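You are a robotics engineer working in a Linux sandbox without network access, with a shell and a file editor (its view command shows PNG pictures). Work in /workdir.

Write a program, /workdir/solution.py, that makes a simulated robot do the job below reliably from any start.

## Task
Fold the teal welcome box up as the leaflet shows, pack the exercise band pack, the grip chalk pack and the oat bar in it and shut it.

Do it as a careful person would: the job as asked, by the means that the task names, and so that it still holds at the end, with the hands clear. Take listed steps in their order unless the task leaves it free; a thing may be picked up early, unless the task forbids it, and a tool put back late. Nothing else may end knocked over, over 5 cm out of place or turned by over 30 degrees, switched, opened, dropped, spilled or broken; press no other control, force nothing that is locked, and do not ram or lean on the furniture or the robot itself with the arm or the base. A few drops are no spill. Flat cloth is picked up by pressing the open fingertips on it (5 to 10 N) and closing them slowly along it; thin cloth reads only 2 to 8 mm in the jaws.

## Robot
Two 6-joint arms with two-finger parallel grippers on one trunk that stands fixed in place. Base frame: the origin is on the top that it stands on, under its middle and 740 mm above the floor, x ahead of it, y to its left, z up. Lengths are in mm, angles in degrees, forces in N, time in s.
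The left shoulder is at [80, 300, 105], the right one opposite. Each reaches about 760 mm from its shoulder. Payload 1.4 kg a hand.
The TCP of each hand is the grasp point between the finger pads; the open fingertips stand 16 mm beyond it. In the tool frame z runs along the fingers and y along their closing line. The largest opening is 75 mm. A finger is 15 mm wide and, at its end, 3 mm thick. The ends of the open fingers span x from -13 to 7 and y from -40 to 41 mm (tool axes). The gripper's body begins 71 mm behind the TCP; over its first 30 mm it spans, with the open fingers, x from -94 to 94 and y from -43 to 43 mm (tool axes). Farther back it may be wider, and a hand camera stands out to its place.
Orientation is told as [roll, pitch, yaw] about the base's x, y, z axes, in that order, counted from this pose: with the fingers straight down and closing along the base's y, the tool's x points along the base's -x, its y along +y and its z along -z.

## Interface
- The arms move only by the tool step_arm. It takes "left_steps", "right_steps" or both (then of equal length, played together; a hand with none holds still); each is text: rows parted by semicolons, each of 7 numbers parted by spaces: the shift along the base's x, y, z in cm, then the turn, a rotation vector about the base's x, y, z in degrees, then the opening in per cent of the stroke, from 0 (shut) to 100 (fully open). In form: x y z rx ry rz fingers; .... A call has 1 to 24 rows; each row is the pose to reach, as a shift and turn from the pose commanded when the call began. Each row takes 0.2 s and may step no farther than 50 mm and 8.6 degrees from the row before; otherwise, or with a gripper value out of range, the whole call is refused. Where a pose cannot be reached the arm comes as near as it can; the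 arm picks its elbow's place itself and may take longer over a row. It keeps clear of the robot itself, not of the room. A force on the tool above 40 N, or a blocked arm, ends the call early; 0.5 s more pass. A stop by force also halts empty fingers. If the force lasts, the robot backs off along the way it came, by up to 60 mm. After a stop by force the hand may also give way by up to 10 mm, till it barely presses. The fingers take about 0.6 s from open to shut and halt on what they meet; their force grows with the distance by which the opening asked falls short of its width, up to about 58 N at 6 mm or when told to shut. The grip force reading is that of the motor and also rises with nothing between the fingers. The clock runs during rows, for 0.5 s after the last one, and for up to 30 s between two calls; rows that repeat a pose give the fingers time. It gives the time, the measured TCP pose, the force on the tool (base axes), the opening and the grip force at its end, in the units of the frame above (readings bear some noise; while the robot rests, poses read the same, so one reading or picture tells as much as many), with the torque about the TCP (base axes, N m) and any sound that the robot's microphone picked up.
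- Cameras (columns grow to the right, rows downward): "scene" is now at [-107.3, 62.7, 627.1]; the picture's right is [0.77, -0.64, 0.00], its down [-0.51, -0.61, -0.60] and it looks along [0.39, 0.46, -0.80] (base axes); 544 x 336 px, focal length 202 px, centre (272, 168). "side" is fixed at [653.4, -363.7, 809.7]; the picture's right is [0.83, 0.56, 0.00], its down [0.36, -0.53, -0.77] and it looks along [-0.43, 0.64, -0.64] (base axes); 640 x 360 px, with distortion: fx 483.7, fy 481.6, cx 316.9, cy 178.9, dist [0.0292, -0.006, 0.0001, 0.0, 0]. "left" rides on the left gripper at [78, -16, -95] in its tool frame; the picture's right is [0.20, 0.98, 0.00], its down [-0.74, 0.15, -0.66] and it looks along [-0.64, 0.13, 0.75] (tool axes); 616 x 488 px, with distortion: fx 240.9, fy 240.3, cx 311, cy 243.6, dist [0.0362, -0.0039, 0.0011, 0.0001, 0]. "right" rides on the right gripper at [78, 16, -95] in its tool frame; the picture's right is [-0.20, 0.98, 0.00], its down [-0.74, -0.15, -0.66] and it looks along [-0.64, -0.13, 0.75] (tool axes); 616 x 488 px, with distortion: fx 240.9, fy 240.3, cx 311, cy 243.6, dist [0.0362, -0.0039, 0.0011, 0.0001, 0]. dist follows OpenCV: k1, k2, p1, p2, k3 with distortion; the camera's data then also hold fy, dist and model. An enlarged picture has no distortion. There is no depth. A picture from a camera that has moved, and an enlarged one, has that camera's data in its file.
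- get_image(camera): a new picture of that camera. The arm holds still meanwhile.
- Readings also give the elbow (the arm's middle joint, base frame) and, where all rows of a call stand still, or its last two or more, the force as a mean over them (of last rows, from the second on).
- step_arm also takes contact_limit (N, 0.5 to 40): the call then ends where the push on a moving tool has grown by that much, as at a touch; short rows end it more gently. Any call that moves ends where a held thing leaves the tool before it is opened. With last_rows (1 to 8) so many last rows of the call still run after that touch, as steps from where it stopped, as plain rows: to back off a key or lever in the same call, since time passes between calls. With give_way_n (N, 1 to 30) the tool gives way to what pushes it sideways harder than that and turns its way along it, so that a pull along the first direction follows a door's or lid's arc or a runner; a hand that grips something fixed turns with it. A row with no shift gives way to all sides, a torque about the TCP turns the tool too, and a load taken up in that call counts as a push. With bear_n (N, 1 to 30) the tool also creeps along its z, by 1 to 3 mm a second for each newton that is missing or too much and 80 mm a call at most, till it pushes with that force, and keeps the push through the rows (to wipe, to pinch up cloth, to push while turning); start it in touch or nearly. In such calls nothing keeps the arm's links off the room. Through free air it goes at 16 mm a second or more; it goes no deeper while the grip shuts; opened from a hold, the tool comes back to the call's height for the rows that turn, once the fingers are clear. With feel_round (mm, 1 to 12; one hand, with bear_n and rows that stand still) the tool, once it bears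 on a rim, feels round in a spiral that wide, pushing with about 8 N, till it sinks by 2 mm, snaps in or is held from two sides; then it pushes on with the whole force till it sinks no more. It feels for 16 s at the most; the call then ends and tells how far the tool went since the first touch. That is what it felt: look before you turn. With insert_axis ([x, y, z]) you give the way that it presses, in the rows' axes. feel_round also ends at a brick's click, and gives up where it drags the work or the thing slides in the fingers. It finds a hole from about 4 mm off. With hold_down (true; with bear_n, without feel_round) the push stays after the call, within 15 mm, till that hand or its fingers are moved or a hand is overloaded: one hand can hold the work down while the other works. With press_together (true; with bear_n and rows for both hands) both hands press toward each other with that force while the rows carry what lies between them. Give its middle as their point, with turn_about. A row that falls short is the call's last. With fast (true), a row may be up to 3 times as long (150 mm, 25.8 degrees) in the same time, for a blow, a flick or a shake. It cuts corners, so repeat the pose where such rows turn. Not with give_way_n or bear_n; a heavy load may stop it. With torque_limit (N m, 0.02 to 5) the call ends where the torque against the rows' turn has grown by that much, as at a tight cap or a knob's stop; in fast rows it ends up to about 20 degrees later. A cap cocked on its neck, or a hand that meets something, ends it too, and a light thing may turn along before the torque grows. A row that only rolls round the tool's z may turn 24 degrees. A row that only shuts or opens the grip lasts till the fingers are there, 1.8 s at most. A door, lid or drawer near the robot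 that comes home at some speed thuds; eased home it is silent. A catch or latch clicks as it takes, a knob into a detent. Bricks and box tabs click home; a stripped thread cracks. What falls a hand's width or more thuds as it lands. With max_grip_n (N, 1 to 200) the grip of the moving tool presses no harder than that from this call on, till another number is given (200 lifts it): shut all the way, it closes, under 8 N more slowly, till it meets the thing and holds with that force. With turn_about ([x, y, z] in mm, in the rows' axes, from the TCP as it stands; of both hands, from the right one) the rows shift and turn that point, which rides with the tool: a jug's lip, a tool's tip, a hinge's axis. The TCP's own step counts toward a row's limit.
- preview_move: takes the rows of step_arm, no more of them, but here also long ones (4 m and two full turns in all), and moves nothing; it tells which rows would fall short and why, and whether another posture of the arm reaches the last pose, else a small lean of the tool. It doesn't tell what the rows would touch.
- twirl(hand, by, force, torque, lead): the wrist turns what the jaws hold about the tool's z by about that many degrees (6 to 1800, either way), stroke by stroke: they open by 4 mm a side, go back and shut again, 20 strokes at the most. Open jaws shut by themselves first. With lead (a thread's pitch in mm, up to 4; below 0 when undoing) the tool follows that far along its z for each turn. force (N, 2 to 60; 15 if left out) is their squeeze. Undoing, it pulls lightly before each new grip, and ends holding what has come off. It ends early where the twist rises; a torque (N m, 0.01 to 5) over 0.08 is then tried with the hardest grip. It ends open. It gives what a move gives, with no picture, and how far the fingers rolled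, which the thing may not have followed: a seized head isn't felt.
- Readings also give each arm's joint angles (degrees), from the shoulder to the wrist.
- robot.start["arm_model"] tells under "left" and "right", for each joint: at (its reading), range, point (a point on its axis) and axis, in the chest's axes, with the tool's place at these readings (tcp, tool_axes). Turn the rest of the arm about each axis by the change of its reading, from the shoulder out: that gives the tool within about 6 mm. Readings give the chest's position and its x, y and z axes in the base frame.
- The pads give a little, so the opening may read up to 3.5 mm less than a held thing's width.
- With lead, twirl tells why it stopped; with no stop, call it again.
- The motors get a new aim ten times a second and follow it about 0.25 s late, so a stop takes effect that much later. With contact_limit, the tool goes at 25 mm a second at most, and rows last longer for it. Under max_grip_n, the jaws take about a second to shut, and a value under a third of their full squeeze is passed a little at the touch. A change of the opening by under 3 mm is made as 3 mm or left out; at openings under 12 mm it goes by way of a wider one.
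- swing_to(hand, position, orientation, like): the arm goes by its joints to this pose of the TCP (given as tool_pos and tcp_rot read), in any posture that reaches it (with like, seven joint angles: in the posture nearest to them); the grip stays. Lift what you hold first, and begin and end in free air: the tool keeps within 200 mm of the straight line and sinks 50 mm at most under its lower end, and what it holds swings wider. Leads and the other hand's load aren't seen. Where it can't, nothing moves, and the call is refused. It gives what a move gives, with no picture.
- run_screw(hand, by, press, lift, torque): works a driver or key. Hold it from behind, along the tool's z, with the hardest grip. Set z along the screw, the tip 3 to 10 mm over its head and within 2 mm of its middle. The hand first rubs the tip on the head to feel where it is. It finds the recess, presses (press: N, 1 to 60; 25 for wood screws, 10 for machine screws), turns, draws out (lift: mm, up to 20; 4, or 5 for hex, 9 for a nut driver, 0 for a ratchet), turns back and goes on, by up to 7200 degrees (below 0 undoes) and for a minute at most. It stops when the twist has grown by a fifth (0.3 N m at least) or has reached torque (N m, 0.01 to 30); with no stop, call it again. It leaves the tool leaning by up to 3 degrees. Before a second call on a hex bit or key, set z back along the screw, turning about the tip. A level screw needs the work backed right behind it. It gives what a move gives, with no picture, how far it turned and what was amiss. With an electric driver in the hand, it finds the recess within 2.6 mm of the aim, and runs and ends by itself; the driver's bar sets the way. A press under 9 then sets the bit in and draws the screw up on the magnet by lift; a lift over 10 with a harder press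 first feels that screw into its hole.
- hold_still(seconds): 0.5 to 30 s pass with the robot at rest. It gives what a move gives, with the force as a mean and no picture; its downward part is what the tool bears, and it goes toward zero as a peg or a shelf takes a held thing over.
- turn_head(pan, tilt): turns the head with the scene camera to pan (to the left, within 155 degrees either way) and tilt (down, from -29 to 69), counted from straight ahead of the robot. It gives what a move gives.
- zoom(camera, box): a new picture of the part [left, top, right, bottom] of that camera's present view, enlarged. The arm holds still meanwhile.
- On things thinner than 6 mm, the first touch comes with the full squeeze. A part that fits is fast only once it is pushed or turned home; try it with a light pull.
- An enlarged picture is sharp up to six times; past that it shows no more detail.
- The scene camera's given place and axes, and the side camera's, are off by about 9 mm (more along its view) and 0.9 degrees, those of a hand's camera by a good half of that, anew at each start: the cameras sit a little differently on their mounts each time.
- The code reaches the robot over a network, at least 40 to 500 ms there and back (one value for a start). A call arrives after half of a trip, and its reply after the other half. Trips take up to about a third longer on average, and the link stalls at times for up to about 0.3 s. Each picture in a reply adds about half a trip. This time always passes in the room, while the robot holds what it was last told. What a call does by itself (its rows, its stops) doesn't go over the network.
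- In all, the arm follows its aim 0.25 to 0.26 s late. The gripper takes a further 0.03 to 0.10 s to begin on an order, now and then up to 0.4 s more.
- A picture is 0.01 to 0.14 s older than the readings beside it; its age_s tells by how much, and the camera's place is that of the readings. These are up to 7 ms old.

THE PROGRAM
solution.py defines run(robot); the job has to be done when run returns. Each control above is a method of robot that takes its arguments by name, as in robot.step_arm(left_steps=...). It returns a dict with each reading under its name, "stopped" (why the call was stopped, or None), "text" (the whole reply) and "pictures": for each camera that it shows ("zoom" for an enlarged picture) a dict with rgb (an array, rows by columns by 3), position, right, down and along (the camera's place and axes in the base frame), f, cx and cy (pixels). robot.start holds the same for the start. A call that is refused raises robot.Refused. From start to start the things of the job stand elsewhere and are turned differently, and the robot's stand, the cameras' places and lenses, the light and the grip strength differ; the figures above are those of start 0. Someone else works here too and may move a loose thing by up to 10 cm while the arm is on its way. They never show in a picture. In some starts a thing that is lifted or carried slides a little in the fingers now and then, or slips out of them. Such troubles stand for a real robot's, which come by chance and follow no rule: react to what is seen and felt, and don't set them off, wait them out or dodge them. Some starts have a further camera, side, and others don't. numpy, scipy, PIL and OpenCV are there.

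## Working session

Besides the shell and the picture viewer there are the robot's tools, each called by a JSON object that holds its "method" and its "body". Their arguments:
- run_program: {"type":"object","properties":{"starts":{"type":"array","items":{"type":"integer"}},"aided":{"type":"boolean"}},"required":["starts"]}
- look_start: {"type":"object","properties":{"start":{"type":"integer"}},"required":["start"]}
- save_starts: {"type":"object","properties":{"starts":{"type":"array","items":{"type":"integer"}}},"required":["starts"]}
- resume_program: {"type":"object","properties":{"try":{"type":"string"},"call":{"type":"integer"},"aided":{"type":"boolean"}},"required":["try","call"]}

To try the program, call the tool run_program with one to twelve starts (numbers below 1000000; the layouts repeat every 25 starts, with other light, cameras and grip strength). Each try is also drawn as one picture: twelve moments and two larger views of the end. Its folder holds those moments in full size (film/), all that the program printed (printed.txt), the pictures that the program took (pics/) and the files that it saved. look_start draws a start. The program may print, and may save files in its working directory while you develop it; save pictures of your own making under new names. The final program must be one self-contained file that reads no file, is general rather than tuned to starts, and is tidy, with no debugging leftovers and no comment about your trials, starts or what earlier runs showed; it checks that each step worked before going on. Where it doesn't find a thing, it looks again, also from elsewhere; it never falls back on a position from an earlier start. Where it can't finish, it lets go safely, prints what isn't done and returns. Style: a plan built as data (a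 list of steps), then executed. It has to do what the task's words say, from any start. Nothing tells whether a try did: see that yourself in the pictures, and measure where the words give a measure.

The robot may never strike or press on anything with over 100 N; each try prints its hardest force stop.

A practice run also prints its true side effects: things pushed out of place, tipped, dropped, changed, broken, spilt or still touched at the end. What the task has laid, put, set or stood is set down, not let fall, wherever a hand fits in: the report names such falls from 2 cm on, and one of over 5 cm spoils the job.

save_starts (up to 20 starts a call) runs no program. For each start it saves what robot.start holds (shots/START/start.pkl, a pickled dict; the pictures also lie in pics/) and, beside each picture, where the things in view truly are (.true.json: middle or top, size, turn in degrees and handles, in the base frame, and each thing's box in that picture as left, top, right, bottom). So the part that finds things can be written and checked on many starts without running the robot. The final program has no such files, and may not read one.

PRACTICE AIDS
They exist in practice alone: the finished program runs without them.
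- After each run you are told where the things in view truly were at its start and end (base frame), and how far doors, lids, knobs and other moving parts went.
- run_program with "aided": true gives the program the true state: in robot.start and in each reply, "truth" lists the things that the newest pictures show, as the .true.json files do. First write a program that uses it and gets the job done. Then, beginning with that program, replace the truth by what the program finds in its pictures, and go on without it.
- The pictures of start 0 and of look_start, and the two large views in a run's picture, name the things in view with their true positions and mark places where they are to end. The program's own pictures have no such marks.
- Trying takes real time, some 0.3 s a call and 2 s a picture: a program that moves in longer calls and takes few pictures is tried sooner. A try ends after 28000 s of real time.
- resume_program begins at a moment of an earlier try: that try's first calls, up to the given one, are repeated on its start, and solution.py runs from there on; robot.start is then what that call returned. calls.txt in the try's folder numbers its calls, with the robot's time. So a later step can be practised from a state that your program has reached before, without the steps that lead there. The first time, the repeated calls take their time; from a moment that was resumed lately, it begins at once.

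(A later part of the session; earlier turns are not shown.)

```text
truly, parts that move: teal welcome box right front ear turns from 90 (shut) to 0 (open) degrees: -0 at the start, -7.6 to 158.2 on the way, 89.5 at the end; teal welcome box front wall turns from 90 (shut) to 0 (open) degrees: -0 at the start, -0 to 140.1 on the way, 89.4 at the end; teal welcome box right outer wall turns from 90 (shut) to 0 (open) degrees: -0 at the start, -0 to 90.6 on the way, 89.5 at the end; teal welcome box right wall top turns from 90 (shut) to 0 (open) degrees: 0 at the start, 0 to 98.3 on the way, 88.7 at the end; teal welcome box right inner wall turns from 90 (shut) to 0 (open) degrees: 0 at the start, 0 to 108.4 on the way, 90.5 at the end; teal welcome box right back ear turns from 90 (shut) to 0 (open) degrees: 0 at the start, -0.1 to 160.5 on the way, 89.5 at the end; teal welcome box left front ear turns from 90 (shut) to 0 (open) degrees: -0 at the start, -7.6 to 157 on the way, 89.5 at the end; teal welcome box back wall turns from 90 (shut) to 0 (open) degrees: -0 at the start, -0.1 to 134.3 on the way, 91 at the end
Could not measure the left arm on the flat box: the left hand's camera does not show the flat box and the fingertips.
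The box is folded, packed and shut.

start 135: the program ran to its end; ended at 757 s after 358 calls; force stops 0; side effects: none; picture: runs/086_start135/film.png
truly, at the start (base frame, mm): teal welcome box middle [178.0, 208.0, 2.0], turned 90.0 degrees; exercise band pack middle [49.0, 518.0, 17.0], turned 102.0 degrees; teal welcome box inside top [174.0, 208.0, 3.0], turned 90.0 degrees; grip chalk pack middle [138.0, 531.0, 17.0], turned 99.0 degrees; oat bar middle [222.0, 543.0, 16.0], turned 95.0 degrees; teal welcome box right front ear middle [259.0, 317.0, 2.0], turned to -0.0 degrees (shut 90.0, open 0.0); teal welcome box front wall middle [261.0, 208.0, 2.0], turned to 0.0 degrees (shut 90.0, open 0.0); teal welcome box right outer wall middle [178.0, 325.0, 2.0], turned to -0.0 degrees (shut 90.0, open 0.0); teal welcome box right wall top middle [178.0, 358.0, 2.0], turned to 0.0 degrees (shut 90.0, open 0.0); teal welcome box left front ear middle [260.0, 100.0, 2.0], turned to -0.0 degrees (shut 90.0, open 0.0); teal welcome box right inner wall middle [178.0, 390.0, 2.0], turned to 0.0 degrees (shut 90.0, open 0.0); teal welcome box left outer wall middle [179.0, 90.0, 2.0], turned to -0.0 degrees (shut 90.0, open 0.0); teal welcome box right back ear middle [96.0, 316.0, 2.0], turned to 0.0 degrees (shut 90.0, open 0.0); teal welcome box back wall middle [95.0, 208.0, 2.0], turned to -0.0 degrees (shut 90.0, open 0.0); teal welcome box left wall top middle [179.0, 58.0, 2.0], turned to 0.0 degrees (shut 90.0, open 0.0); teal welcome box left inner wall middle [179.0, 26.0, 2.0], turned to 0.0 degrees (shut 90.0, open 0.0)
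truly, at the end (base frame, mm): teal welcome box middle [280.0, 1.0, 2.0], turned -91.0 degrees; exercise band pack middle [49.0, 518.0, 17.0], turned 102.0 degrees; teal welcome box inside top [284.0, 1.0, 3.0], turned -91.0 degrees; grip chalk pack middle [138.0, 531.0, 17.0], turned 99.0 degrees; oat bar middle [222.0, 543.0, 16.0], turned 95.0 degrees; teal welcome box right inner wall middle [277.0, -181.0, 2.0], turned to -0.0 degrees (shut 90.0, open 0.0); teal welcome box left inner wall middle [282.0, 182.0, 3.0], turned to -0.0 degrees (shut 90.0, open 0.0); teal welcome box right wall top middle [278.0, -149.0, 2.0], turned to -0.0 degrees (shut 90.0, open 0.0); welcome box board middle [143.0, 532.0, 4.0], turned 98.0 degrees; teal welcome box left wall top middle [281.0, 151.0, 2.0], turned to 0.0 degrees (shut 90.0, open 0.0); teal welcome box right front ear middle [221.0, -107.0, 29.0], turned to -0.9 degrees (shut 90.0, open 0.0); teal welcome box right outer wall middle [278.0, -117.0, 2.0], turned to 0.1 degrees (shut 90.0, open 0.0); teal welcome box left front ear middle [224.0, 110.0, 29.0], turned to -0.9 degrees (shut 90.0, open 0.0); teal welcome box left outer wall middle [281.0, 118.0, 2.0], turned to 0.6 degrees (shut 90.0, open 0.0); teal welcome box right back ear middle [341.0, -109.0, 28.0], turned to -0.9 degrees (shut 90.0, open 0.0); teal welcome box right lid wing middle [366.0, -99.0, 107.0], turned to 0.3 degrees (shut 90.0, open 0.0)
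truly, parts that move: teal welcome box right front ear turns from 90 (shut) to 0 (open) degrees: -0 at the start, -8.6 to 0.8 on the way, -0.9 at the end; teal welcome box front wall turns from 90 (shut) to 0 (open) degrees: 0 at the start, 0 to 140.6 on the way, 83.6 at the end; teal welcome box right outer wall turns from 90 (shut) to 0 (open) degrees: -0 at the start, -0.1 to 0.2 on the way, 0.1 at the end; teal welcome box right wall top turns from 90 (shut) to 0 (open) degrees: 0 at the start, 0 to 0 on the way, -0 at the end; teal welcome box left front ear turns from 90 (shut) to 0 (open) degrees: -0 at the start, -8.6 to 0.4 on the way, -0.9 at the end; teal welcome box right inner wall turns from 90 (shut) to 0 (open) degrees: 0 at the start, 0 to 0 on the way, -0 at the end; teal welcome box left outer wall turns from 90 (shut) to 0 (open) degrees: -0 at the start, -0.5 to 0.9 on the way, 0.6 at the end; teal welcome box right back ear turns from 90 (shut) to 0 (open) degrees: 0 at the start, -0.9 to 0.6 on the way, -0.9 at the end
Could not fold the left ears in: the left arm does not reach [386. 135.  45.].
Could not fold the left ears in: the left arm does not reach [386. 136.  46.].
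Could not fold the left ears in: the left arm does not reach [386. 136.  46.].
Could not fold the left ears in: the left arm does not reach [386. 136.  45.].
Could not fold the left ears in: the left arm does not reach [386. 136.  45.].
Could not fold the left ears in: the left arm does not reach [386. 136.  45.].
Could not fold the left ears in: the left arm does not reach [386. 136.  45.].
Could not fold the left ears in: the left arm does not reach [386. 136.  45.].
Could not fold the left ears in: the left arm does not reach [386. 136.  45.].
Could not fold the left ears in: the left arm does not reach [386. 136.  45.].
Could not fold the left ears in: the left arm does not reach [386. 136.  45.].
Could not fold the left ears in: the left arm does not reach [386. 136.  45.].
Not done: fold the left ears in; fold the right ears in; roll the left wall over; roll the right wall over; draw the box nearer; pack the exercise band pack; pack the grip chalk pack; pack the oat bar; fold the left wing in; fold the right wing in; fold the tuck in; shut the lid.
```

View /workdir/runs/086_start135/film.png

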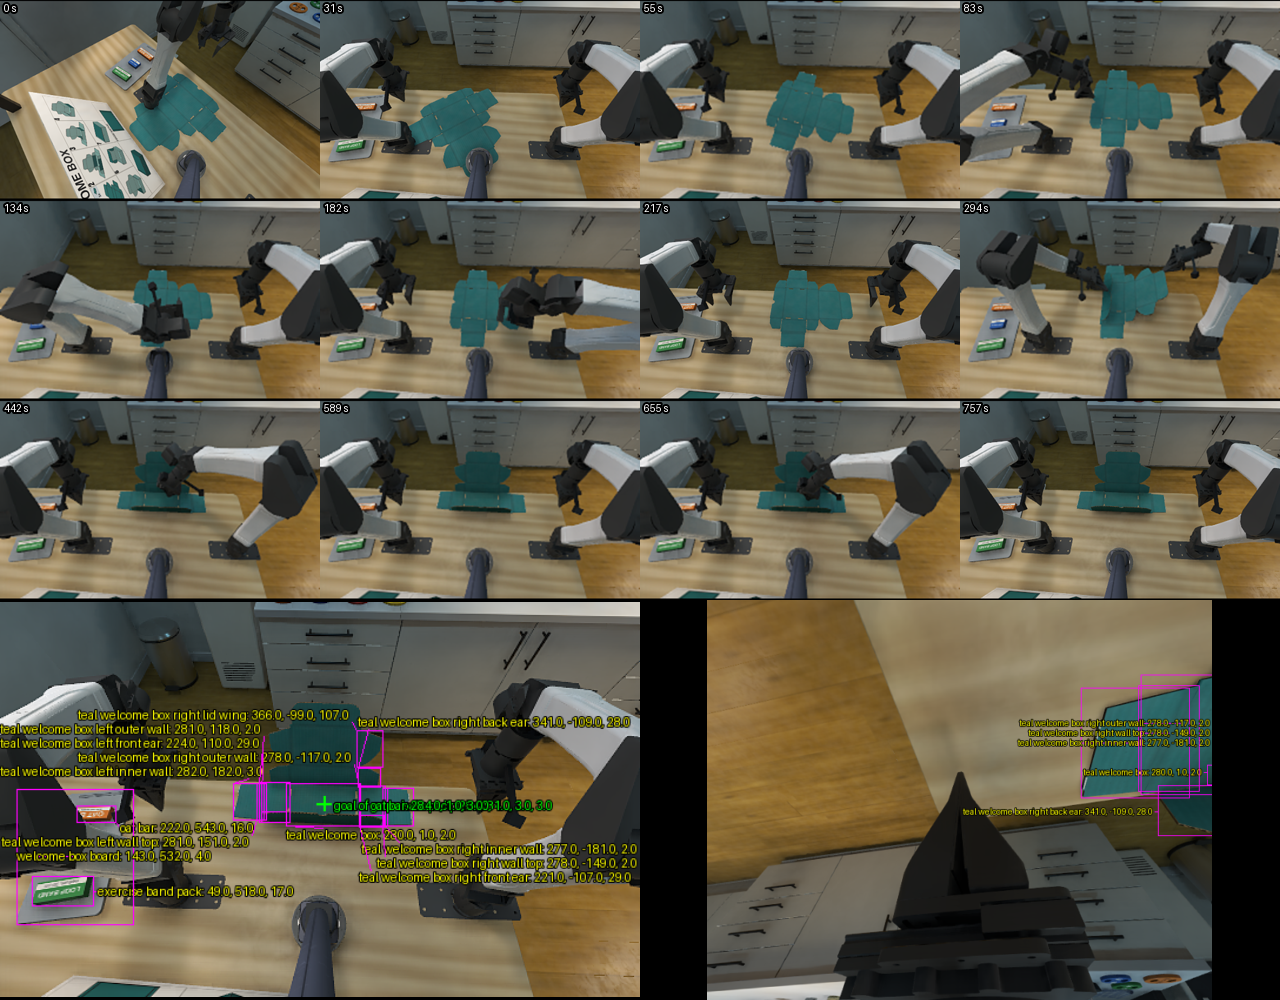

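```bash
cd /workdir && wc -l src/*.py && cat src/f_fold.py
```

```text
   109 src/a_geom.py
   287 src/b_arm.py
    29 src/box0.py
   374 src/c_vis.py
   281 src/d_cal.py
    70 src/dev.py
   100 src/e_act.py
   374 src/f_fold.py
   212 src/g_pack.py
   126 src/h_lid.py
   278 src/i_job.py
    94 src/lib0.py
    14 src/tips0.py
    37 src/vis0.py
  2385 total


# ------------------------------------------------------------------- folding

def other(hand):
    return "right" if hand == "left" else "left"


def ramp(a, start, end):
    return float(np.clip((a - start) / (end - start), 0, 1))


def between(table, a):
    """The row of a table, less its first column, where that column is a."""
    table = np.array(table, float)
    return [np.interp(a, table[:, 0], column) for column in table.T[1:]]


def touching(name, folds, point, A):
    """Where shut fingertips with axes A touch the outer face of a panel, those axes, and the face's inward normal."""
    R, t = panel_pose(name, folds)
    n = R @ EZ
    return R @ vec(*point, 0) + t - n * (6.5 * abs(n @ A[:, 0]) + 3 * abs(n @ A[:, 1])), A, n


def leaning(ahead, inward, camera):
    """Axes of fingers that point so many degrees toward +x and -y, with the camera at a heading."""
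    azimuth = heading([ahead, -inward])
    return pointing(azimuth, np.hypot(ahead, inward), camera + 90 - azimuth)


def beside(P, A, gap):
    """The middle of the jaws when the tip of the finger on the -y side is at P."""
    return P + A[:, 1] * np.sign(A[1, 1]) * gap / 2


FRONT_GRIP = leaning(0, 34, 90)
SIDE_GRIP = leaning(33, 0, 180)


class Folder(Hands):
    def pin(self, hand, P, A, force):
        """Hold the card down at P with the shut fingers."""
        arm = self.arms[hand]
        self.use(hand)
        self.go_to(hand, P + 42 * EZ, A, 0)
        self.move(hand, (P + 10 * EZ, A))
        self.trim(hand)
        self.move(hand, (P + EZ, A), (P, A, 0, -6 * EZ), step=5)
        for _ in range(5):
            lack = force - self.reply[hand + "_ft_force"][2]
            if lack < 2:
                break
            self.play(**{hand: [(arm.aim, arm.grip, arm.push - min(lack, 6) * EZ)]})

    def unpin(self, hand, height=60):
        arm = self.arms[hand]
        p, R = arm.tip()
        self.play(**{hand: arm.line([(p, R), (p + EZ * 12, R), (p + EZ * height - R[:, 2] * [20, 20, 0], R)])})

    def sweep(self, hand, way, angles, force, most=12, chunk=3):
        """Lead the fingertips along way(angle), which gives their place, their axes, the direction
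        in which the card resists, and perhaps their gap and a push across the way.

        Each push grows with the fingertips' lag in its direction."""
        def stiffness(direction):
            direction = self.keyed(P, A, 0, direction)[3]
            return 1 / (direction @ self.arms[hand].give() @ direction)

        parts, share = [angles[k:k + chunk] for k in range(0, len(angles), chunk)], 1.0
        for k, part in enumerate(parts + [angles[-1:]] * 3):
            ways = [(*way(a), 0, 0)[:5] for a in part]
            stopped = self.move(hand, *[(P, A, gap, force * along + share * across) for P, A, along, gap, across in ways])
            P, A, along, _, across = ways[-1]
            lag = P - self.felt(hand)
            look(self,'sweep %d f%.1f s%.2f lag%.1f/%.1f'%(part[-1],force,share,lag@along,lag@unit(across) if np.any(across) else 0),[hand])
            if stopped:
                continue
            if k >= len(parts) - 1 and (lag @ along < 2 or force >= most):
                break
            force = float(np.clip(force + 0.8 * (lag @ along) * stiffness(along), 0, most))
            if np.any(across):
                share = float(np.clip(share + 0.6 * (lag @ across) * stiffness(unit(across)) / (across @ across), 0.5, 1.15))

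    def follow(self, hand, way, angles):
        """Go along way(angle) without pushing."""
        self.move(hand, *[way(a)[:2] for a in angles])

    def carry(self, goal):
        """Take the box by its front wall and bring it toward goal (x, y, yaw), as far as a wrist can turn.

        Once the sides hold that wall upright, the jaws open only halfway, which keeps them off the packs."""
        start, turn, options = self.box.copy(), wrap(goal[2] - self.box[2]), []

        def held(box, y, roll, z=37):
            return rot_z(box[2]) @ vec(-54, y, z) + [*box[:2], 0], pointing(box[2], 0, roll)

        for hand, y, roll, by in [(h, y, r, t) for h in HANDS for y in (-32, 32) for r in (0, 180) for t in (turn, turn - 360 * np.sign(turn))]:
            arm, way = self.arms[hand], []
            q, miss = arm.reach(*held(start, y, roll, 77))
            for t in np.linspace(0, 1, 19) if miss < 7 else ():
                box = start + vec(*(goal[:2] - start[:2]), by) * t
                q, miss = arm.solve(*held(box, y, roll), q)
                if miss > 1 or abs(q[5]) > 110 or min(self.clearance(hand, q), self.limb_room(hand, q, box)) < 15:
                    break
                way.append(box)
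            if way:
                options.append((abs(wrap(goal[2] - way[-1][2])) + np.linalg.norm(goal[:2] - way[-1][:2]) + abs(by) / 100, hand, y, roll, way))
        if not options:
            raise Trouble("no hand reaches the front wall")
        _, hand, y, roll, way = min(options, key=lambda option: option[0])
        arm, (p, R) = self.arms[hand], held(start, y, roll, 22)
        aside = rot_z(start[2]) @ EX * min(0, 22 - 57.5 * cosd(self.folds["front"]))
        wide, spring = (50, 0) if all(self.folds.get(h + " wall", 0) > 80 for h in HANDS) else (100, 10)
        self.go(hand, p + aside + 55 * EZ, R, wide)
        self.play(**{hand: arm.line([(p + aside, R), (p, R, 45), (p + 5 * EZ, R, 25), (p + 11 * EZ, R, 0), (p + 12 * EZ, R, 0)])})
        self.play(**{hand: arm.line([held(box, y, roll, 34) for box in way], 14, 5)})
        self.box = way[-1].copy()
        p, R = held(self.box, y, roll, 34)
        self.play(**{hand: arm.line([(p, R, g) for g in (20, 0.6 * wide, wide, wide)] + [(p - rot_z(self.box[2]) @ EX * spring + 50 * EZ, R)])})
        self.park(hand)

    def dwell(self, seconds):
        """A crease that is held bent for a while springs back less."""
        self.note(self.robot.hold_still(seconds=seconds))

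    def lift_front(self):
        """Lift the overhanging end of the front wall, so that it stays partly up."""
        A = pointing(0, 60, 0)

        def way(a):
            R, t = panel_pose("front", {"front": a})
            return R @ vec(-93 - 8 * ramp(a, 30, 70), 66, -3 - 11 * ramp(a, 30, 0)) + t, A, R @ EZ

        self.use("left")
        self.go_to("left", vec(-138, 66, 25), A, 0)
        self.move("left", (vec(-132, 66, -20), A), (vec(-93, 66, -21), A))
        look(self,'under',['left'])
        self.sweep("left", way, np.arange(3, 118, 6), 3, 8)
        self.move("left", *[way(a)[:2] for a in range(105, 34, -10)], (vec(-115, 60, 32), A))
        self.folds["front"] = 60

    def lift_lid(self):
        """Lift the overhanging tuck, so that the back wall rises with the lid and stays partly up."""
        A = pointing(180, 60, 180)

        def way(a):
            R, t = panel_pose("tuck", {"back": a, "lid": min(a, 10)})
            return R @ vec(252, 62, 6 * ramp(a, 20, 60) - 9) + t, pointing(180, *between([(0, 60), (70, 58), (120, 40)], a), 180), R @ EZ

        self.use("left")
        self.go_to("right", vec(292, 62, 25), A, 0)
        self.move("right", (vec(288, 62, -26), A), (vec(252, 62, -24), A))
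        self.sweep("right", way, np.arange(0, 115, 6), 1, 3)
        self.dwell(3)
        self.move("right", *[way(a)[:2] for a in range(105, 34, -10)], (vec(230, 40, 80), A))
        self.folds["back"] = 60

    def wall_way(self, wall, a):
        A = pointing(0, 62, 0) if wall == "front" else pointing(180, *between([(70, 62), (135, 42)], a), 180)
        return touching(wall, {wall: a}, (-98, 18) if wall == "front" else (100, 0), A)

    def bend_wall(self, wall, hand):
        """Bend a wall that is partly up over as far as it goes."""
        self.use("left")
        P, A, _ = self.wall_way(wall, 50)
        self.go_to(hand, P * [1.4, 1, 1], A, 0)
        self.sweep(hand, lambda a: self.wall_way(wall, a), np.arange(51, 136, 6), 3, 7)
        self.folds[wall] = 135

    def let_up(self, **walls):
        """Let the walls that the hands hold bent rise again."""
        rows = {}
        for hand, wall in walls.items():
            P, A, _ = self.wall_way(wall, 55)
            keys = [(self.felt(hand), self.wall_way(wall, 135)[1])] + [self.wall_way(wall, a)[:2] for a in range(125, 54, -10)]
            rows[hand] = self.arms[hand].line([self.keyed(*key) for key in keys + [(P * [1.4, 1, 1.2], A)]])
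            self.folds[wall] = 80
        self.play(**rows)

    def ear_way(self, wall, e):
        leans = {"front": [(45, -45, 30, 0), (80, -56, 35, -4), (125, -58, 34, -4), (150, -70, 27, -10)],
                 "back": [(-15, -124, 38, 34), (0, -106, 41, 16), (25, -90, 42, 0), (50, -63, 45, -27), (80, -45, 43, -45), (100, -43, 43, -45), (130, -27, 45, -48)]}
        name = f"left {wall} ear"
        return touching(name, {wall: self.folds[wall], name: e}, (70 if wall == "back" else -70, 125), pointing(*between(leans[wall], e)))

    def fold_ear(self, wall, hand, until=160, seconds=10):
        """Push an ear round and hold it overbent."""
        def way(e):
            return self.ear_way(wall, e)

        self.use(hand)
        name = f"{hand} {wall} ear"
        start = self.folds.get(name, 0) - 22
        P, A, _ = way(start)
        self.go_to(hand, P - A[:, 2] * 45, A, 0)
        self.move(hand, (P, A))
        self.sweep(hand, way, np.linspace(start + 10, until, int((until - start) / 9)), 1.5, 5, 4)
        self.dwell(seconds)
        self.follow(hand, way, range(until - 10, 59, -10))
        P, A, _ = way(60)
        self.move(hand, (P - A[:, 2] * 50, A))
        self.folds[name] = 88

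    def hold_front(self, hand):
        """Pinch the front wall, which stands it upright."""
        self.use(hand)
        A, P = FRONT_GRIP, on_panel("front", self.folds, -93, 49, 1.5)
        self.go_to(hand, P + [-6, 0, 0] - A[:, 2] * 50, A, 44)
        self.move(hand, (P + [-6, 0, -3], A), (P + [-3, 0, -3], A, 30), (P + [0, 0, -3], A, 15), *[(vec(-54.5, 49, 38), A, 0)] * 3)
        if not 1 < self.gap(hand) < 5:
            raise Trouble("the front wall is not in the jaws")
        self.folds["front"] = 90

    def set_front(self, hand, height, force=0):
        """Lift the box by the pinched front wall, or press it on the table."""
        self.use(hand)
        key = vec(-54, 49, 38 + height), FRONT_GRIP, 0
        self.move(hand, key, *[(*key, -f * EZ) for f in (force / 4, force / 2)], step=8)
        if force:
            self.move(hand, (*key, -force * EZ))

    def release(self, hand, gap=50, height=50):
        """Stop pressing, open the jaws and draw the hand back."""
        arm = self.arms[hand]
        p, R = arm.tip()
        self.play(**{hand: arm.line([(p, R), (p, R, min(gap / 0.75, max(25, arm.grip))), *[(p, R, gap / 0.75)] * 2])}, max_grip_n=200)
        self.play(**{hand: arm.line([(p, R, gap / 0.75), (p - R[:, 2] * height, R)])})

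    def lid_corner(self, angle, away=0):
        """Jaws astride the lid, just above its crease, while the back wall stands at an angle."""
        A = rot(-EY * (angle - 90)) @ pointing(-90, 62, 90)
        return on_panel("lid", {"back": angle}, 127, 66, 1.5) - A[:, 2] * away, A

    def hold_back(self, hand):
        """Pinch the lid's lower corner, stand the back wall upright and press the box on the table."""
        self.use(hand)
        first = self.folds["back"]
        self.go_to(hand, *self.lid_corner(first, 70), 50)
        self.move(hand, self.lid_corner(first))
        self.trim(hand)
        look(self,'astride',[hand])
        self.move(hand, *[(*self.lid_corner(first), gap) for gap in (30, 15, 0, 0)])
        look(self,'pinch',[hand])
        if not 1 < self.gap(hand) < 5:
            raise Trouble("the lid is not in the jaws")
        self.move(hand, *[self.lid_corner(a) for a in np.linspace(first, 90, 6)], *[(*self.lid_corner(90), 0, -f * EZ) for f in (3, 6)])
        look(self,'upright',[hand])
        self.folds["back"] = 90

    def rise_way(self, w):
        """The back of the inner finger lifts the free edge of the side's flap."""
        R, t = panel_pose("left wall", {"left wall": w})
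        ahead, inward, gap, under, back = between([(0, -10, 50, 0, 12, 10), (30, -5, 45, 0, 12, 9), (60, 10, 30, 20, 10, 5), (88, 20, 20, 60, 9, 2.5)], w)
        A = leaning(ahead, inward, 180)
        return beside(R @ vec(-18 * ramp(w, 90, 40), 208 - under, -back) + t, A, gap), A, R @ EZ, gap

    def roll_way(self, a, wall=89, hug=False):
        """The inner finger rolls the inner wall over, while the outer finger comes to hold the outer wall.

        With hug, it holds that wall from the start."""
        top = min(90, 0.62 * a)
        R, t = panel_pose("left inner", {"left wall": wall, "left top": top, "left inner": a - top})
        P = R @ vec(0, 198 + 6 * ramp(a, 60, 140) - 7 * hug * ramp(a, 145, 105), 0) + t + [-7 * ramp(a, 0, 80), 2.5 * max(0, cosd(a)), 0]
        ahead, inward, outer = between([(0, 20, 20, 150), (45, 28, 20, 116), (90, 33, 16, 104), (120, 33, 10, 93), (148, 33, 0, 90), (158, 33, 1, 89), (172, 33, 8, 89), (180, 33, 5, 89)], a)
        if hug:
            inward, outer = inward + 11 * ramp(a, 140, 105), min(outer, 90)
        A, gap = leaning(ahead, inward, 180), min(70, (outer + 89 - wall - P[1]) / cosd(inward))
        return beside(P, A, gap), A, R @ EZ, gap

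    def raise_side(self, hand):
        """Raise a side's flap. If it lies low, the other hand lifts the box, so that a finger gets under it."""
        start = max(9, self.folds.get(hand + " wall", 0) - 13)
        self.set_front(other(hand), 32 if start == 9 else 0)
        self.use(hand)
        P, A = self.rise_way(start)[:2]
        self.go_to(hand, P + [0, 35, 25], A, 0)
        self.move(hand, (P + [0, 30, 0], A))
        self.trim(hand)
        look(self,'before',[hand])
        self.move(hand, (P, A))
        look(self,'under',[hand])
        self.set_front(other(hand), 0, 11)
        self.use(hand)
        look(self,'down',[hand])
        self.sweep(hand, self.rise_way, np.linspace(start + 3, 92, 16), 1.2, 2.5, 4)

    def regain_side(self, hand, curl):
        """Take hold of a flap that is partly rolled and has sprung outward, stand it up again and roll it home.

        A well curled flap would slip off the inner finger, so it is hugged and curled further first."""
        hug = curl > 66
        until = max(106, curl + 8) if hug else 92

        def way(t):
            P, A, n, gap = self.roll_way(curl + (until - curl) * ramp(t, 0, 1 - 0.55 * hug), hug=hug)
            lean, crease = EX * (self.folds[hand + " wall"] - 89) * (1 - t), vec(0, 88.3, 1.5)
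            P, A = rot(lean) @ (beside(P, A, -gap) - crease) + crease, rot(np.maximum(lean, -36) * hug) @ A
            return beside(P, A, gap), A, rot(lean) @ (-EY if hug else n), gap

        self.use(hand)
        P, A, n, gap = way(-0.1 if hug else -0.2)
        self.go_to(hand, P - A[:, 2] * (35 if hug else 45) - 5 * n, A, 72)
        self.move(hand, (P - 5 * n, A))
        look(self,'regain',[hand])
        self.sweep(hand, way, np.linspace(0, 1, 12), 0.5 if hug else 2, 3)
        self.roll_home(hand, until, hug=hug)

    def roll_half(self, hand):
        self.use(hand)
        self.sweep(hand, self.roll_way, np.linspace(8, 92, 10), 2, 3, 5)

    def ease_side(self, hand):
        """Let the outer wall lean out a little, so that the back wall can pass its edge."""
        self.use(hand)
        self.move(hand, *[(P, A, gap, 2.5 * n) for wall in (84, 79, 74) for P, A, n, gap in [self.roll_way(92, wall)]])

    def roll_home(self, hand, start=92, wall=89, hug=False):
        self.use(hand)
        for part in np.linspace(start + 2, 180, 18).reshape(-1, 3):
            keys = [(P, A, gap, 2.5 * ramp(a, 170, 130) * n) for a in part for P, A, n, gap in [self.roll_way(a, wall + (89 - wall) * ramp(a, 88, 108), hug)]]
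            if self.move(hand, *keys):
                self.move(hand, keys[-1])
            look(self,'roll %d'%part[-1],[hand])
        for inward in (0, 10, 0, 12, 0):
            self.move(hand, *[(vec(-7, 85, 10), leaning(33, inward, 180), 0)] * 2, max_grip_n=200)
            look(self,'squeeze %d'%inward,[hand])
            if self.gap(hand) < 11 and not inward:
                break
        if not 7 < self.gap(hand) < 11:
            raise Trouble("the side wall does not go home")
        self.folds.update({hand + " wall": 90, hand + " top": 80, hand + " inner": 100})

    def clicked(self):
        return self.heard.count("click") >= 2

    def seat_side(self, hand):
        """Slide the gently shut jaws down the side wall, which draws its tabs into their slots, and let go."""
        self.use(hand)
        arm, P, A = self.arms[hand], vec(-14, 85, 25), SIDE_GRIP
        if np.linalg.norm(self.felt(hand) - P) > 50:
            self.go_to(hand, P - A[:, 2] * 65, A, 36)
            self.move(hand, (P, A))
        for _ in range(3):
            self.move(hand, *[(self.felt(hand), A, 17)] * 2, (P, A), max_grip_n=200)
            look(self,'ajar',[hand])
            self.play(**{hand: [(arm.aim, 0, arm.push)]}, max_grip_n=3)
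            for force in (4, 8, 12):
                self.move(hand, (P - 0.6 * force * EZ, A, 0, -force * EZ))
                look(self,'seat %d'%force,[hand])
                if self.clicked():
                    break
            self.move(hand, (self.felt(hand), A))
            if self.clicked():
                break
        self.move(hand, (self.felt(hand), A, 17), max_grip_n=200)
        self.release(hand, 40, 65)
        look(self,'let go',[hand])

    def press_side(self, hand):
        """Press on the top of a side wall till its tabs click home, which also squares the box."""
        self.use(hand)
        A, P = leaning(22, 0, 90), vec(0, 83, 61)
        self.go_to(hand, P + [-12, 0, 29], A, 0)
        self.move(hand, (P + 9 * EZ, A))
        self.trim(hand)
        look(self,'above',[hand])
        for force in (4, 9, 15, 21):
            astray = (P - self.felt(hand)) * [1, 1, 0]
            self.move(hand, (P, A, 0, 0.4 * astray - force * EZ), step=5)
            look(self,'press %d'%force,[hand])
            if force >= 15 and self.clicked():
                break
        self.unpin(hand, 35)
```

```bash
cd /workdir && cat src/i_job.py
```

```text
# ------------------------------------------------------------------ the plan

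def either(*creases, angles):
    """Guesses in which each crease takes each of the angles."""
    return [dict(zip(creases, values)) for values in product(angles, repeat=len(creases))]


def side_guesses(hand):
    """The states of a side: rolled home, sprung open, half rolled, raised and flat."""
    return [{hand + " wall": wall, hand + " top": top, hand + " inner": inner}
            for wall, top, inner in ((90, 85, 95), (52, 51, 60), (50, 45, 35), (50, 40, 15), (48, 0, 0), (25, 0, 0), (0, 0, 0))]


LID_GUESSES = [{"lid": lid, "tuck": tuck} for lid, tuck in ((90, 90), (78, 98), (65, 104), (50, 75), (48, 55), (30, 68), (10, 65), (2, 48))]


class Job(Closer):
    """The steps. Each one looks whether it has worked, and can be begun again from where it failed."""

    again = 0         # how often the present step has failed
    taken = None      # the pack that was last taken toward the box
    regrips = 0       # how often it was lifted again inside the box

    def attempt(self, what, action, *args):
        for k in range(ATTEMPTS):
            self.again = k
            try:
                action(self, *args)
                return True
            except (Trouble, self.robot.Refused, ValueError, cv2.error) as trouble:
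                print(f"Could not {what}: {trouble}.")
                failed(self)
                self.back_off()
        return False

    def back_off(self):
        """Let go of everything, the hand that presses least first, and park both hands."""
        for hand in sorted(HANDS, key=lambda h: np.linalg.norm(self.arms[h].push)):
            arm = self.arms[hand]
            with suppress(Trouble, self.robot.Refused):
                if hand == "left" and self.holds():
                    self.set_down()
                if self.box_room(hand, arm.q, arm.grip) < 40:
                    self.release(hand, max(36, self.gap(hand)) if self.gap(hand) > 1 else 0, 65)
            with suppress(Trouble, self.robot.Refused):
                self.park(hand)
        self.load = None

    def require(self, least, *creases):
        for name in creases:
            if self.folds.get(name, 0) < least:
                raise Trouble(f"the {name} is not folded far enough")

    def clear_view(self):
        self.play(free=True, left=self.arms["left"].line([(vec(240, 420, 110), rot_z(30) @ DOWN)]),
                  right=self.arms["right"].line([(vec(250, -330, 85), rot_z(60) @ DOWN)]))

    def measure(self, hand):
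        self.views = [view for view in self.views if view[0] != hand]
        self.lay_out(70, (15, 30, 10))
        self.survey(hand)
        self.park(hand)
        self.find_blank()
        self.adjust()
        print(hand, len(self.views), 'moved', self.places[-1] - self.places[-2], self.arms[hand].err, self.robot.angles())
        if (np.abs(self.places[-1] - self.places[-2]) > (1.5, 1.5, 0.4)).any():
            raise Trouble("the flat box moved while it was measured")

    def see_walls(self):
        self.observe({"front": 10, "back": 10, "lid": 8, "tuck": 5}, either("front", "back", angles=(75, 40, 0)))

    def stand_walls(self):
        self.leeway = 25
        if self.folds:
            self.see_walls()
        if max(self.folds.values(), default=0) < 20:
            self.lay_out(40, (5, 14, 5))
        elif self.folds["front"] > 40 > self.folds["back"]:
            self.bring_box(40, 36, -90, (6, 35, 4))
        if self.folds.get("back", 0) < 25:
            self.pin("right", vec(5, -10, 3), mirrored(pointing(180, 45, 180), -1), 20)
        else:
            self.pin("right", vec(10, 10, 3), pointing(-90, 30, -90), 20)
        if self.folds.get("front", 0) < 40:
            self.lift_front()
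            self.observe({"front": 10}, either("front", angles=(60, 30, 0)))
            self.require(40, "front")
        self.bend_wall("front", "left")
        P, A = self.felt("left"), self.wall_way("front", 135)[1]
        self.move("left", (P, A, 0, vec(4, 0, -6)))
        self.unpin("right")
        self.move("left", (P, A, 0, vec(4, 0, -11)))
        if self.folds.get("back", 0) < 40:
            self.lift_lid()
            self.observe({"back": 10, "lid": 5, "tuck": 3}, either("back", angles=(60, 30, 0)))
            self.require(40, "back")
        self.bend_wall("back", "right")
        self.dwell(25)
        self.let_up(left="front", right="back")
        self.park(*HANDS)
        self.see_walls()
        self.require(66, "front", "back")

    def bring_box(self, inside, y=0, yaw=0, within=(10, 20, 7)):
        """Bring the box's middle so far inside the table's edge. At yaw 0 its front wall faces the robot."""
        goal = vec(self.edge - inside, y, yaw)
        for _ in range(5):
            self.observe({"front": 5, "back": 5, "lid": 3, "tuck": 3}, place=(15, 15, 6))
            if (np.abs(wrap(self.box - goal)) < within).all():
                return
            self.carry(goal)
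        raise Trouble("the box does not come into place")

    def see_ears(self, hand):
        ears = [f"{hand} {wall} ear" for wall in ("back", "front")]
        self.observe({"front": 4, "back": 4, **dict.fromkeys(ears, 12)}, either(*ears, angles=(90, 60, 30, 0)))
        angle = ear_angle(self.close_up(self.to_base(0, 0, 30), 270), self.box, self.folds, hand)
        self.folds[ears[1]] = angle or min(self.folds[ears[1]], 30)
        print('  ear',angle,self.robot.angles())
        return ears

    def fold_ears(self, hand):
        if self.again:
            self.see_ears(hand)
        self.bring_box(67)
        self.pin(other(hand), vec(0, 30, 3), pointing(-90, 28, -90), 18)
        for wall in ("back", "front"):
            if self.folds.get(f"{hand} {wall} ear", 0) < 82:
                self.observe({"front": 4, "back": 4})
                self.fold_ear(wall, hand)
        self.park(hand)
        self.unpin(other(hand))
        self.park(other(hand))
        self.require(82, *self.see_ears(hand))

    def see_side(self, hand):
        self.observe({"front": 4, "back": 4, "lid": 3, hand + " wall": 6, hand + " top": 8, hand + " inner": 8}, side_guesses(hand))

    def roll_over(self, hand):
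        """Roll a side over its ears, while the other hand holds the box and stands a leaning wall upright."""
        mate = other(hand)
        leans, curl = self.folds.get(mate + " wall", 0) < 80, sum(self.folds.get(f"{hand} {part}", 0) for part in ("top", "inner"))
        if leans and curl > 35:
            self.hold_back(mate)
        else:
            self.hold_front(mate)
            self.set_front(mate, 0, 6)
        if curl > 35:
            self.observe({"front": 3, "back": 3, hand + " wall": 8})
            return self.regain_side(hand, curl)
        self.observe({"front": 3, "back": 3})
        self.raise_side(hand)
        self.roll_half(hand)
        if not leans:
            return self.roll_home(hand)
        self.ease_side(hand)
        self.release(mate)
        self.folds.update({"front": 83, hand + " wall": 80, hand + " top": 66, hand + " inner": 22})
        self.observe({"front": 4, "back": 4, "lid": 3})
        self.hold_back(mate)
        return self.roll_home(hand, wall=74)

    def close_side(self, hand):
        if self.again:
            self.see_side(hand)
        if self.folds.get(hand + " wall", 0) < 80:
            self.heard = ""
            self.bring_box(67, 0, -2 * SIGN[hand], (10, 20, 5))
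            self.roll_over(hand)
            self.seat_side(hand)
            self.release(other(hand), 46, 70)
        elif not self.clicked():
            self.seat_side(hand)
        self.park(*HANDS)
        self.see_side(hand)
        self.require(80, hand + " wall")
        self.press_side(hand)
        self.park(hand)
        if not self.clicked():
            raise Trouble("the side wall's tabs did not click home")

    def make_room(self):
        """Slide the box away from where a lost pack may lie against it."""
        if self.box[1] > -55:
            self.park("left")
            self.carry(vec(self.edge - 90, -80, 0))
            self.observe(place=(15, 15, 6))

    def put_in(self, name):
        floor = 3 + sum(PACKS[n][0][2] for n in list(PACKS)[:list(PACKS).index(name)])
        self.observe()
        middle = self.see_packed(name, floor)[0] if self.taken == name else None
        if middle is None:
            if self.taken == name:
                self.make_room()
            offset = self.pick(name)
            self.taken, self.regrips = name, 0
            print(items(self))
            self.bring_pack(name)
        else:
            self.regrips += 1
            offset = self.regrip(name, middle, floor)
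        self.stow(floor, offset)
        middle, flat = self.see_packed(name, floor)
        if middle is None or not flat and self.regrips < 3:
            raise Trouble(f"the {name} does not lie flat in the box")

    def see_flaps(self, *creases):
        self.observe({"lid": 4, "tuck": 4, **dict.fromkeys(creases, 12)}, either(*creases, angles=(95, 50, 0)), at=(30, 0, 90))

    def fold_lid_wing(self, hand):
        if self.again:
            self.see_flaps(hand + " wing")
        self.park(*HANDS)
        self.bring_box(90)
        self.hold_tuck(other(hand))
        self.observe(at=(30, 0, 90))
        self.fold_wing(hand)
        self.park(hand)
        self.release(other(hand), 44, 50)
        self.park(other(hand))
        self.see_flaps(hand + " wing")
        self.require(88, hand + " wing")

    def fold_tuck(self):
        if self.again:
            self.see_flaps("tuck")
        self.hold_tuck("left")
        self.crease_tuck("left")
        self.park("left")
        self.observe({"lid": 4, "tuck": 12}, either("tuck", angles=(48, 25, 0)), at=(30, 0, 90))
        self.require(38, "tuck")

    def see_lid(self):
        """Look at the lid from the side, where any gap shows."""
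        self.use("left")
        self.go_to("left", vec(-15, 140, 130), leaning(0, 52, 90), 75)
        if not self.match(self.hand_view("left"), self.box, {"box": (8, 8, 3), "lid": 8, "tuck": 8}, LID_GUESSES):
            self.observe({"lid": 8, "tuck": 8}, LID_GUESSES, at=(0, 0, 60))
            raise Trouble("the lid is not to be seen from the side")
        self.park("left")

    def shut_lid(self):
        if self.again:
            self.see_lid()
        x, _, z = on_panel("tuck", self.folds, 268, 0, 1.5)
        if x < -56 or z > 60:
            self.shut("left")
        else:
            self.press_lid("left")
        self.park("right")
        self.see_lid()
        self.require(83, "lid")
        self.require(80, "tuck")


ATTEMPTS = 12
PLAN = [("clear the view", Job.clear_view),
        *[(f"measure the {h} arm on the flat box", Job.measure, h) for h in HANDS],
        ("stand the front and back walls up", Job.stand_walls),
        *[(f"fold the {h} ears in", Job.fold_ears, h) for h in HANDS],
        *[(f"roll the {h} wall over", Job.close_side, h) for h in HANDS],
        ("draw the box nearer", Job.bring_box, 90),
        *[(f"pack the {name}", Job.put_in, name) for name in PACKS],
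        *[(f"fold the {h} wing in", Job.fold_lid_wing, h) for h in HANDS],
        ("fold the tuck in", Job.fold_tuck),
        ("shut the lid", Job.shut_lid)]


def run(robot):
    job = Job(robot)
    for k, step in enumerate(PLAN):
        if not job.attempt(*step):
            print("Not done: " + "; ".join(what for what, *_ in PLAN[k:]) + ".")
            return
    print("The box is folded, packed and shut.")
```

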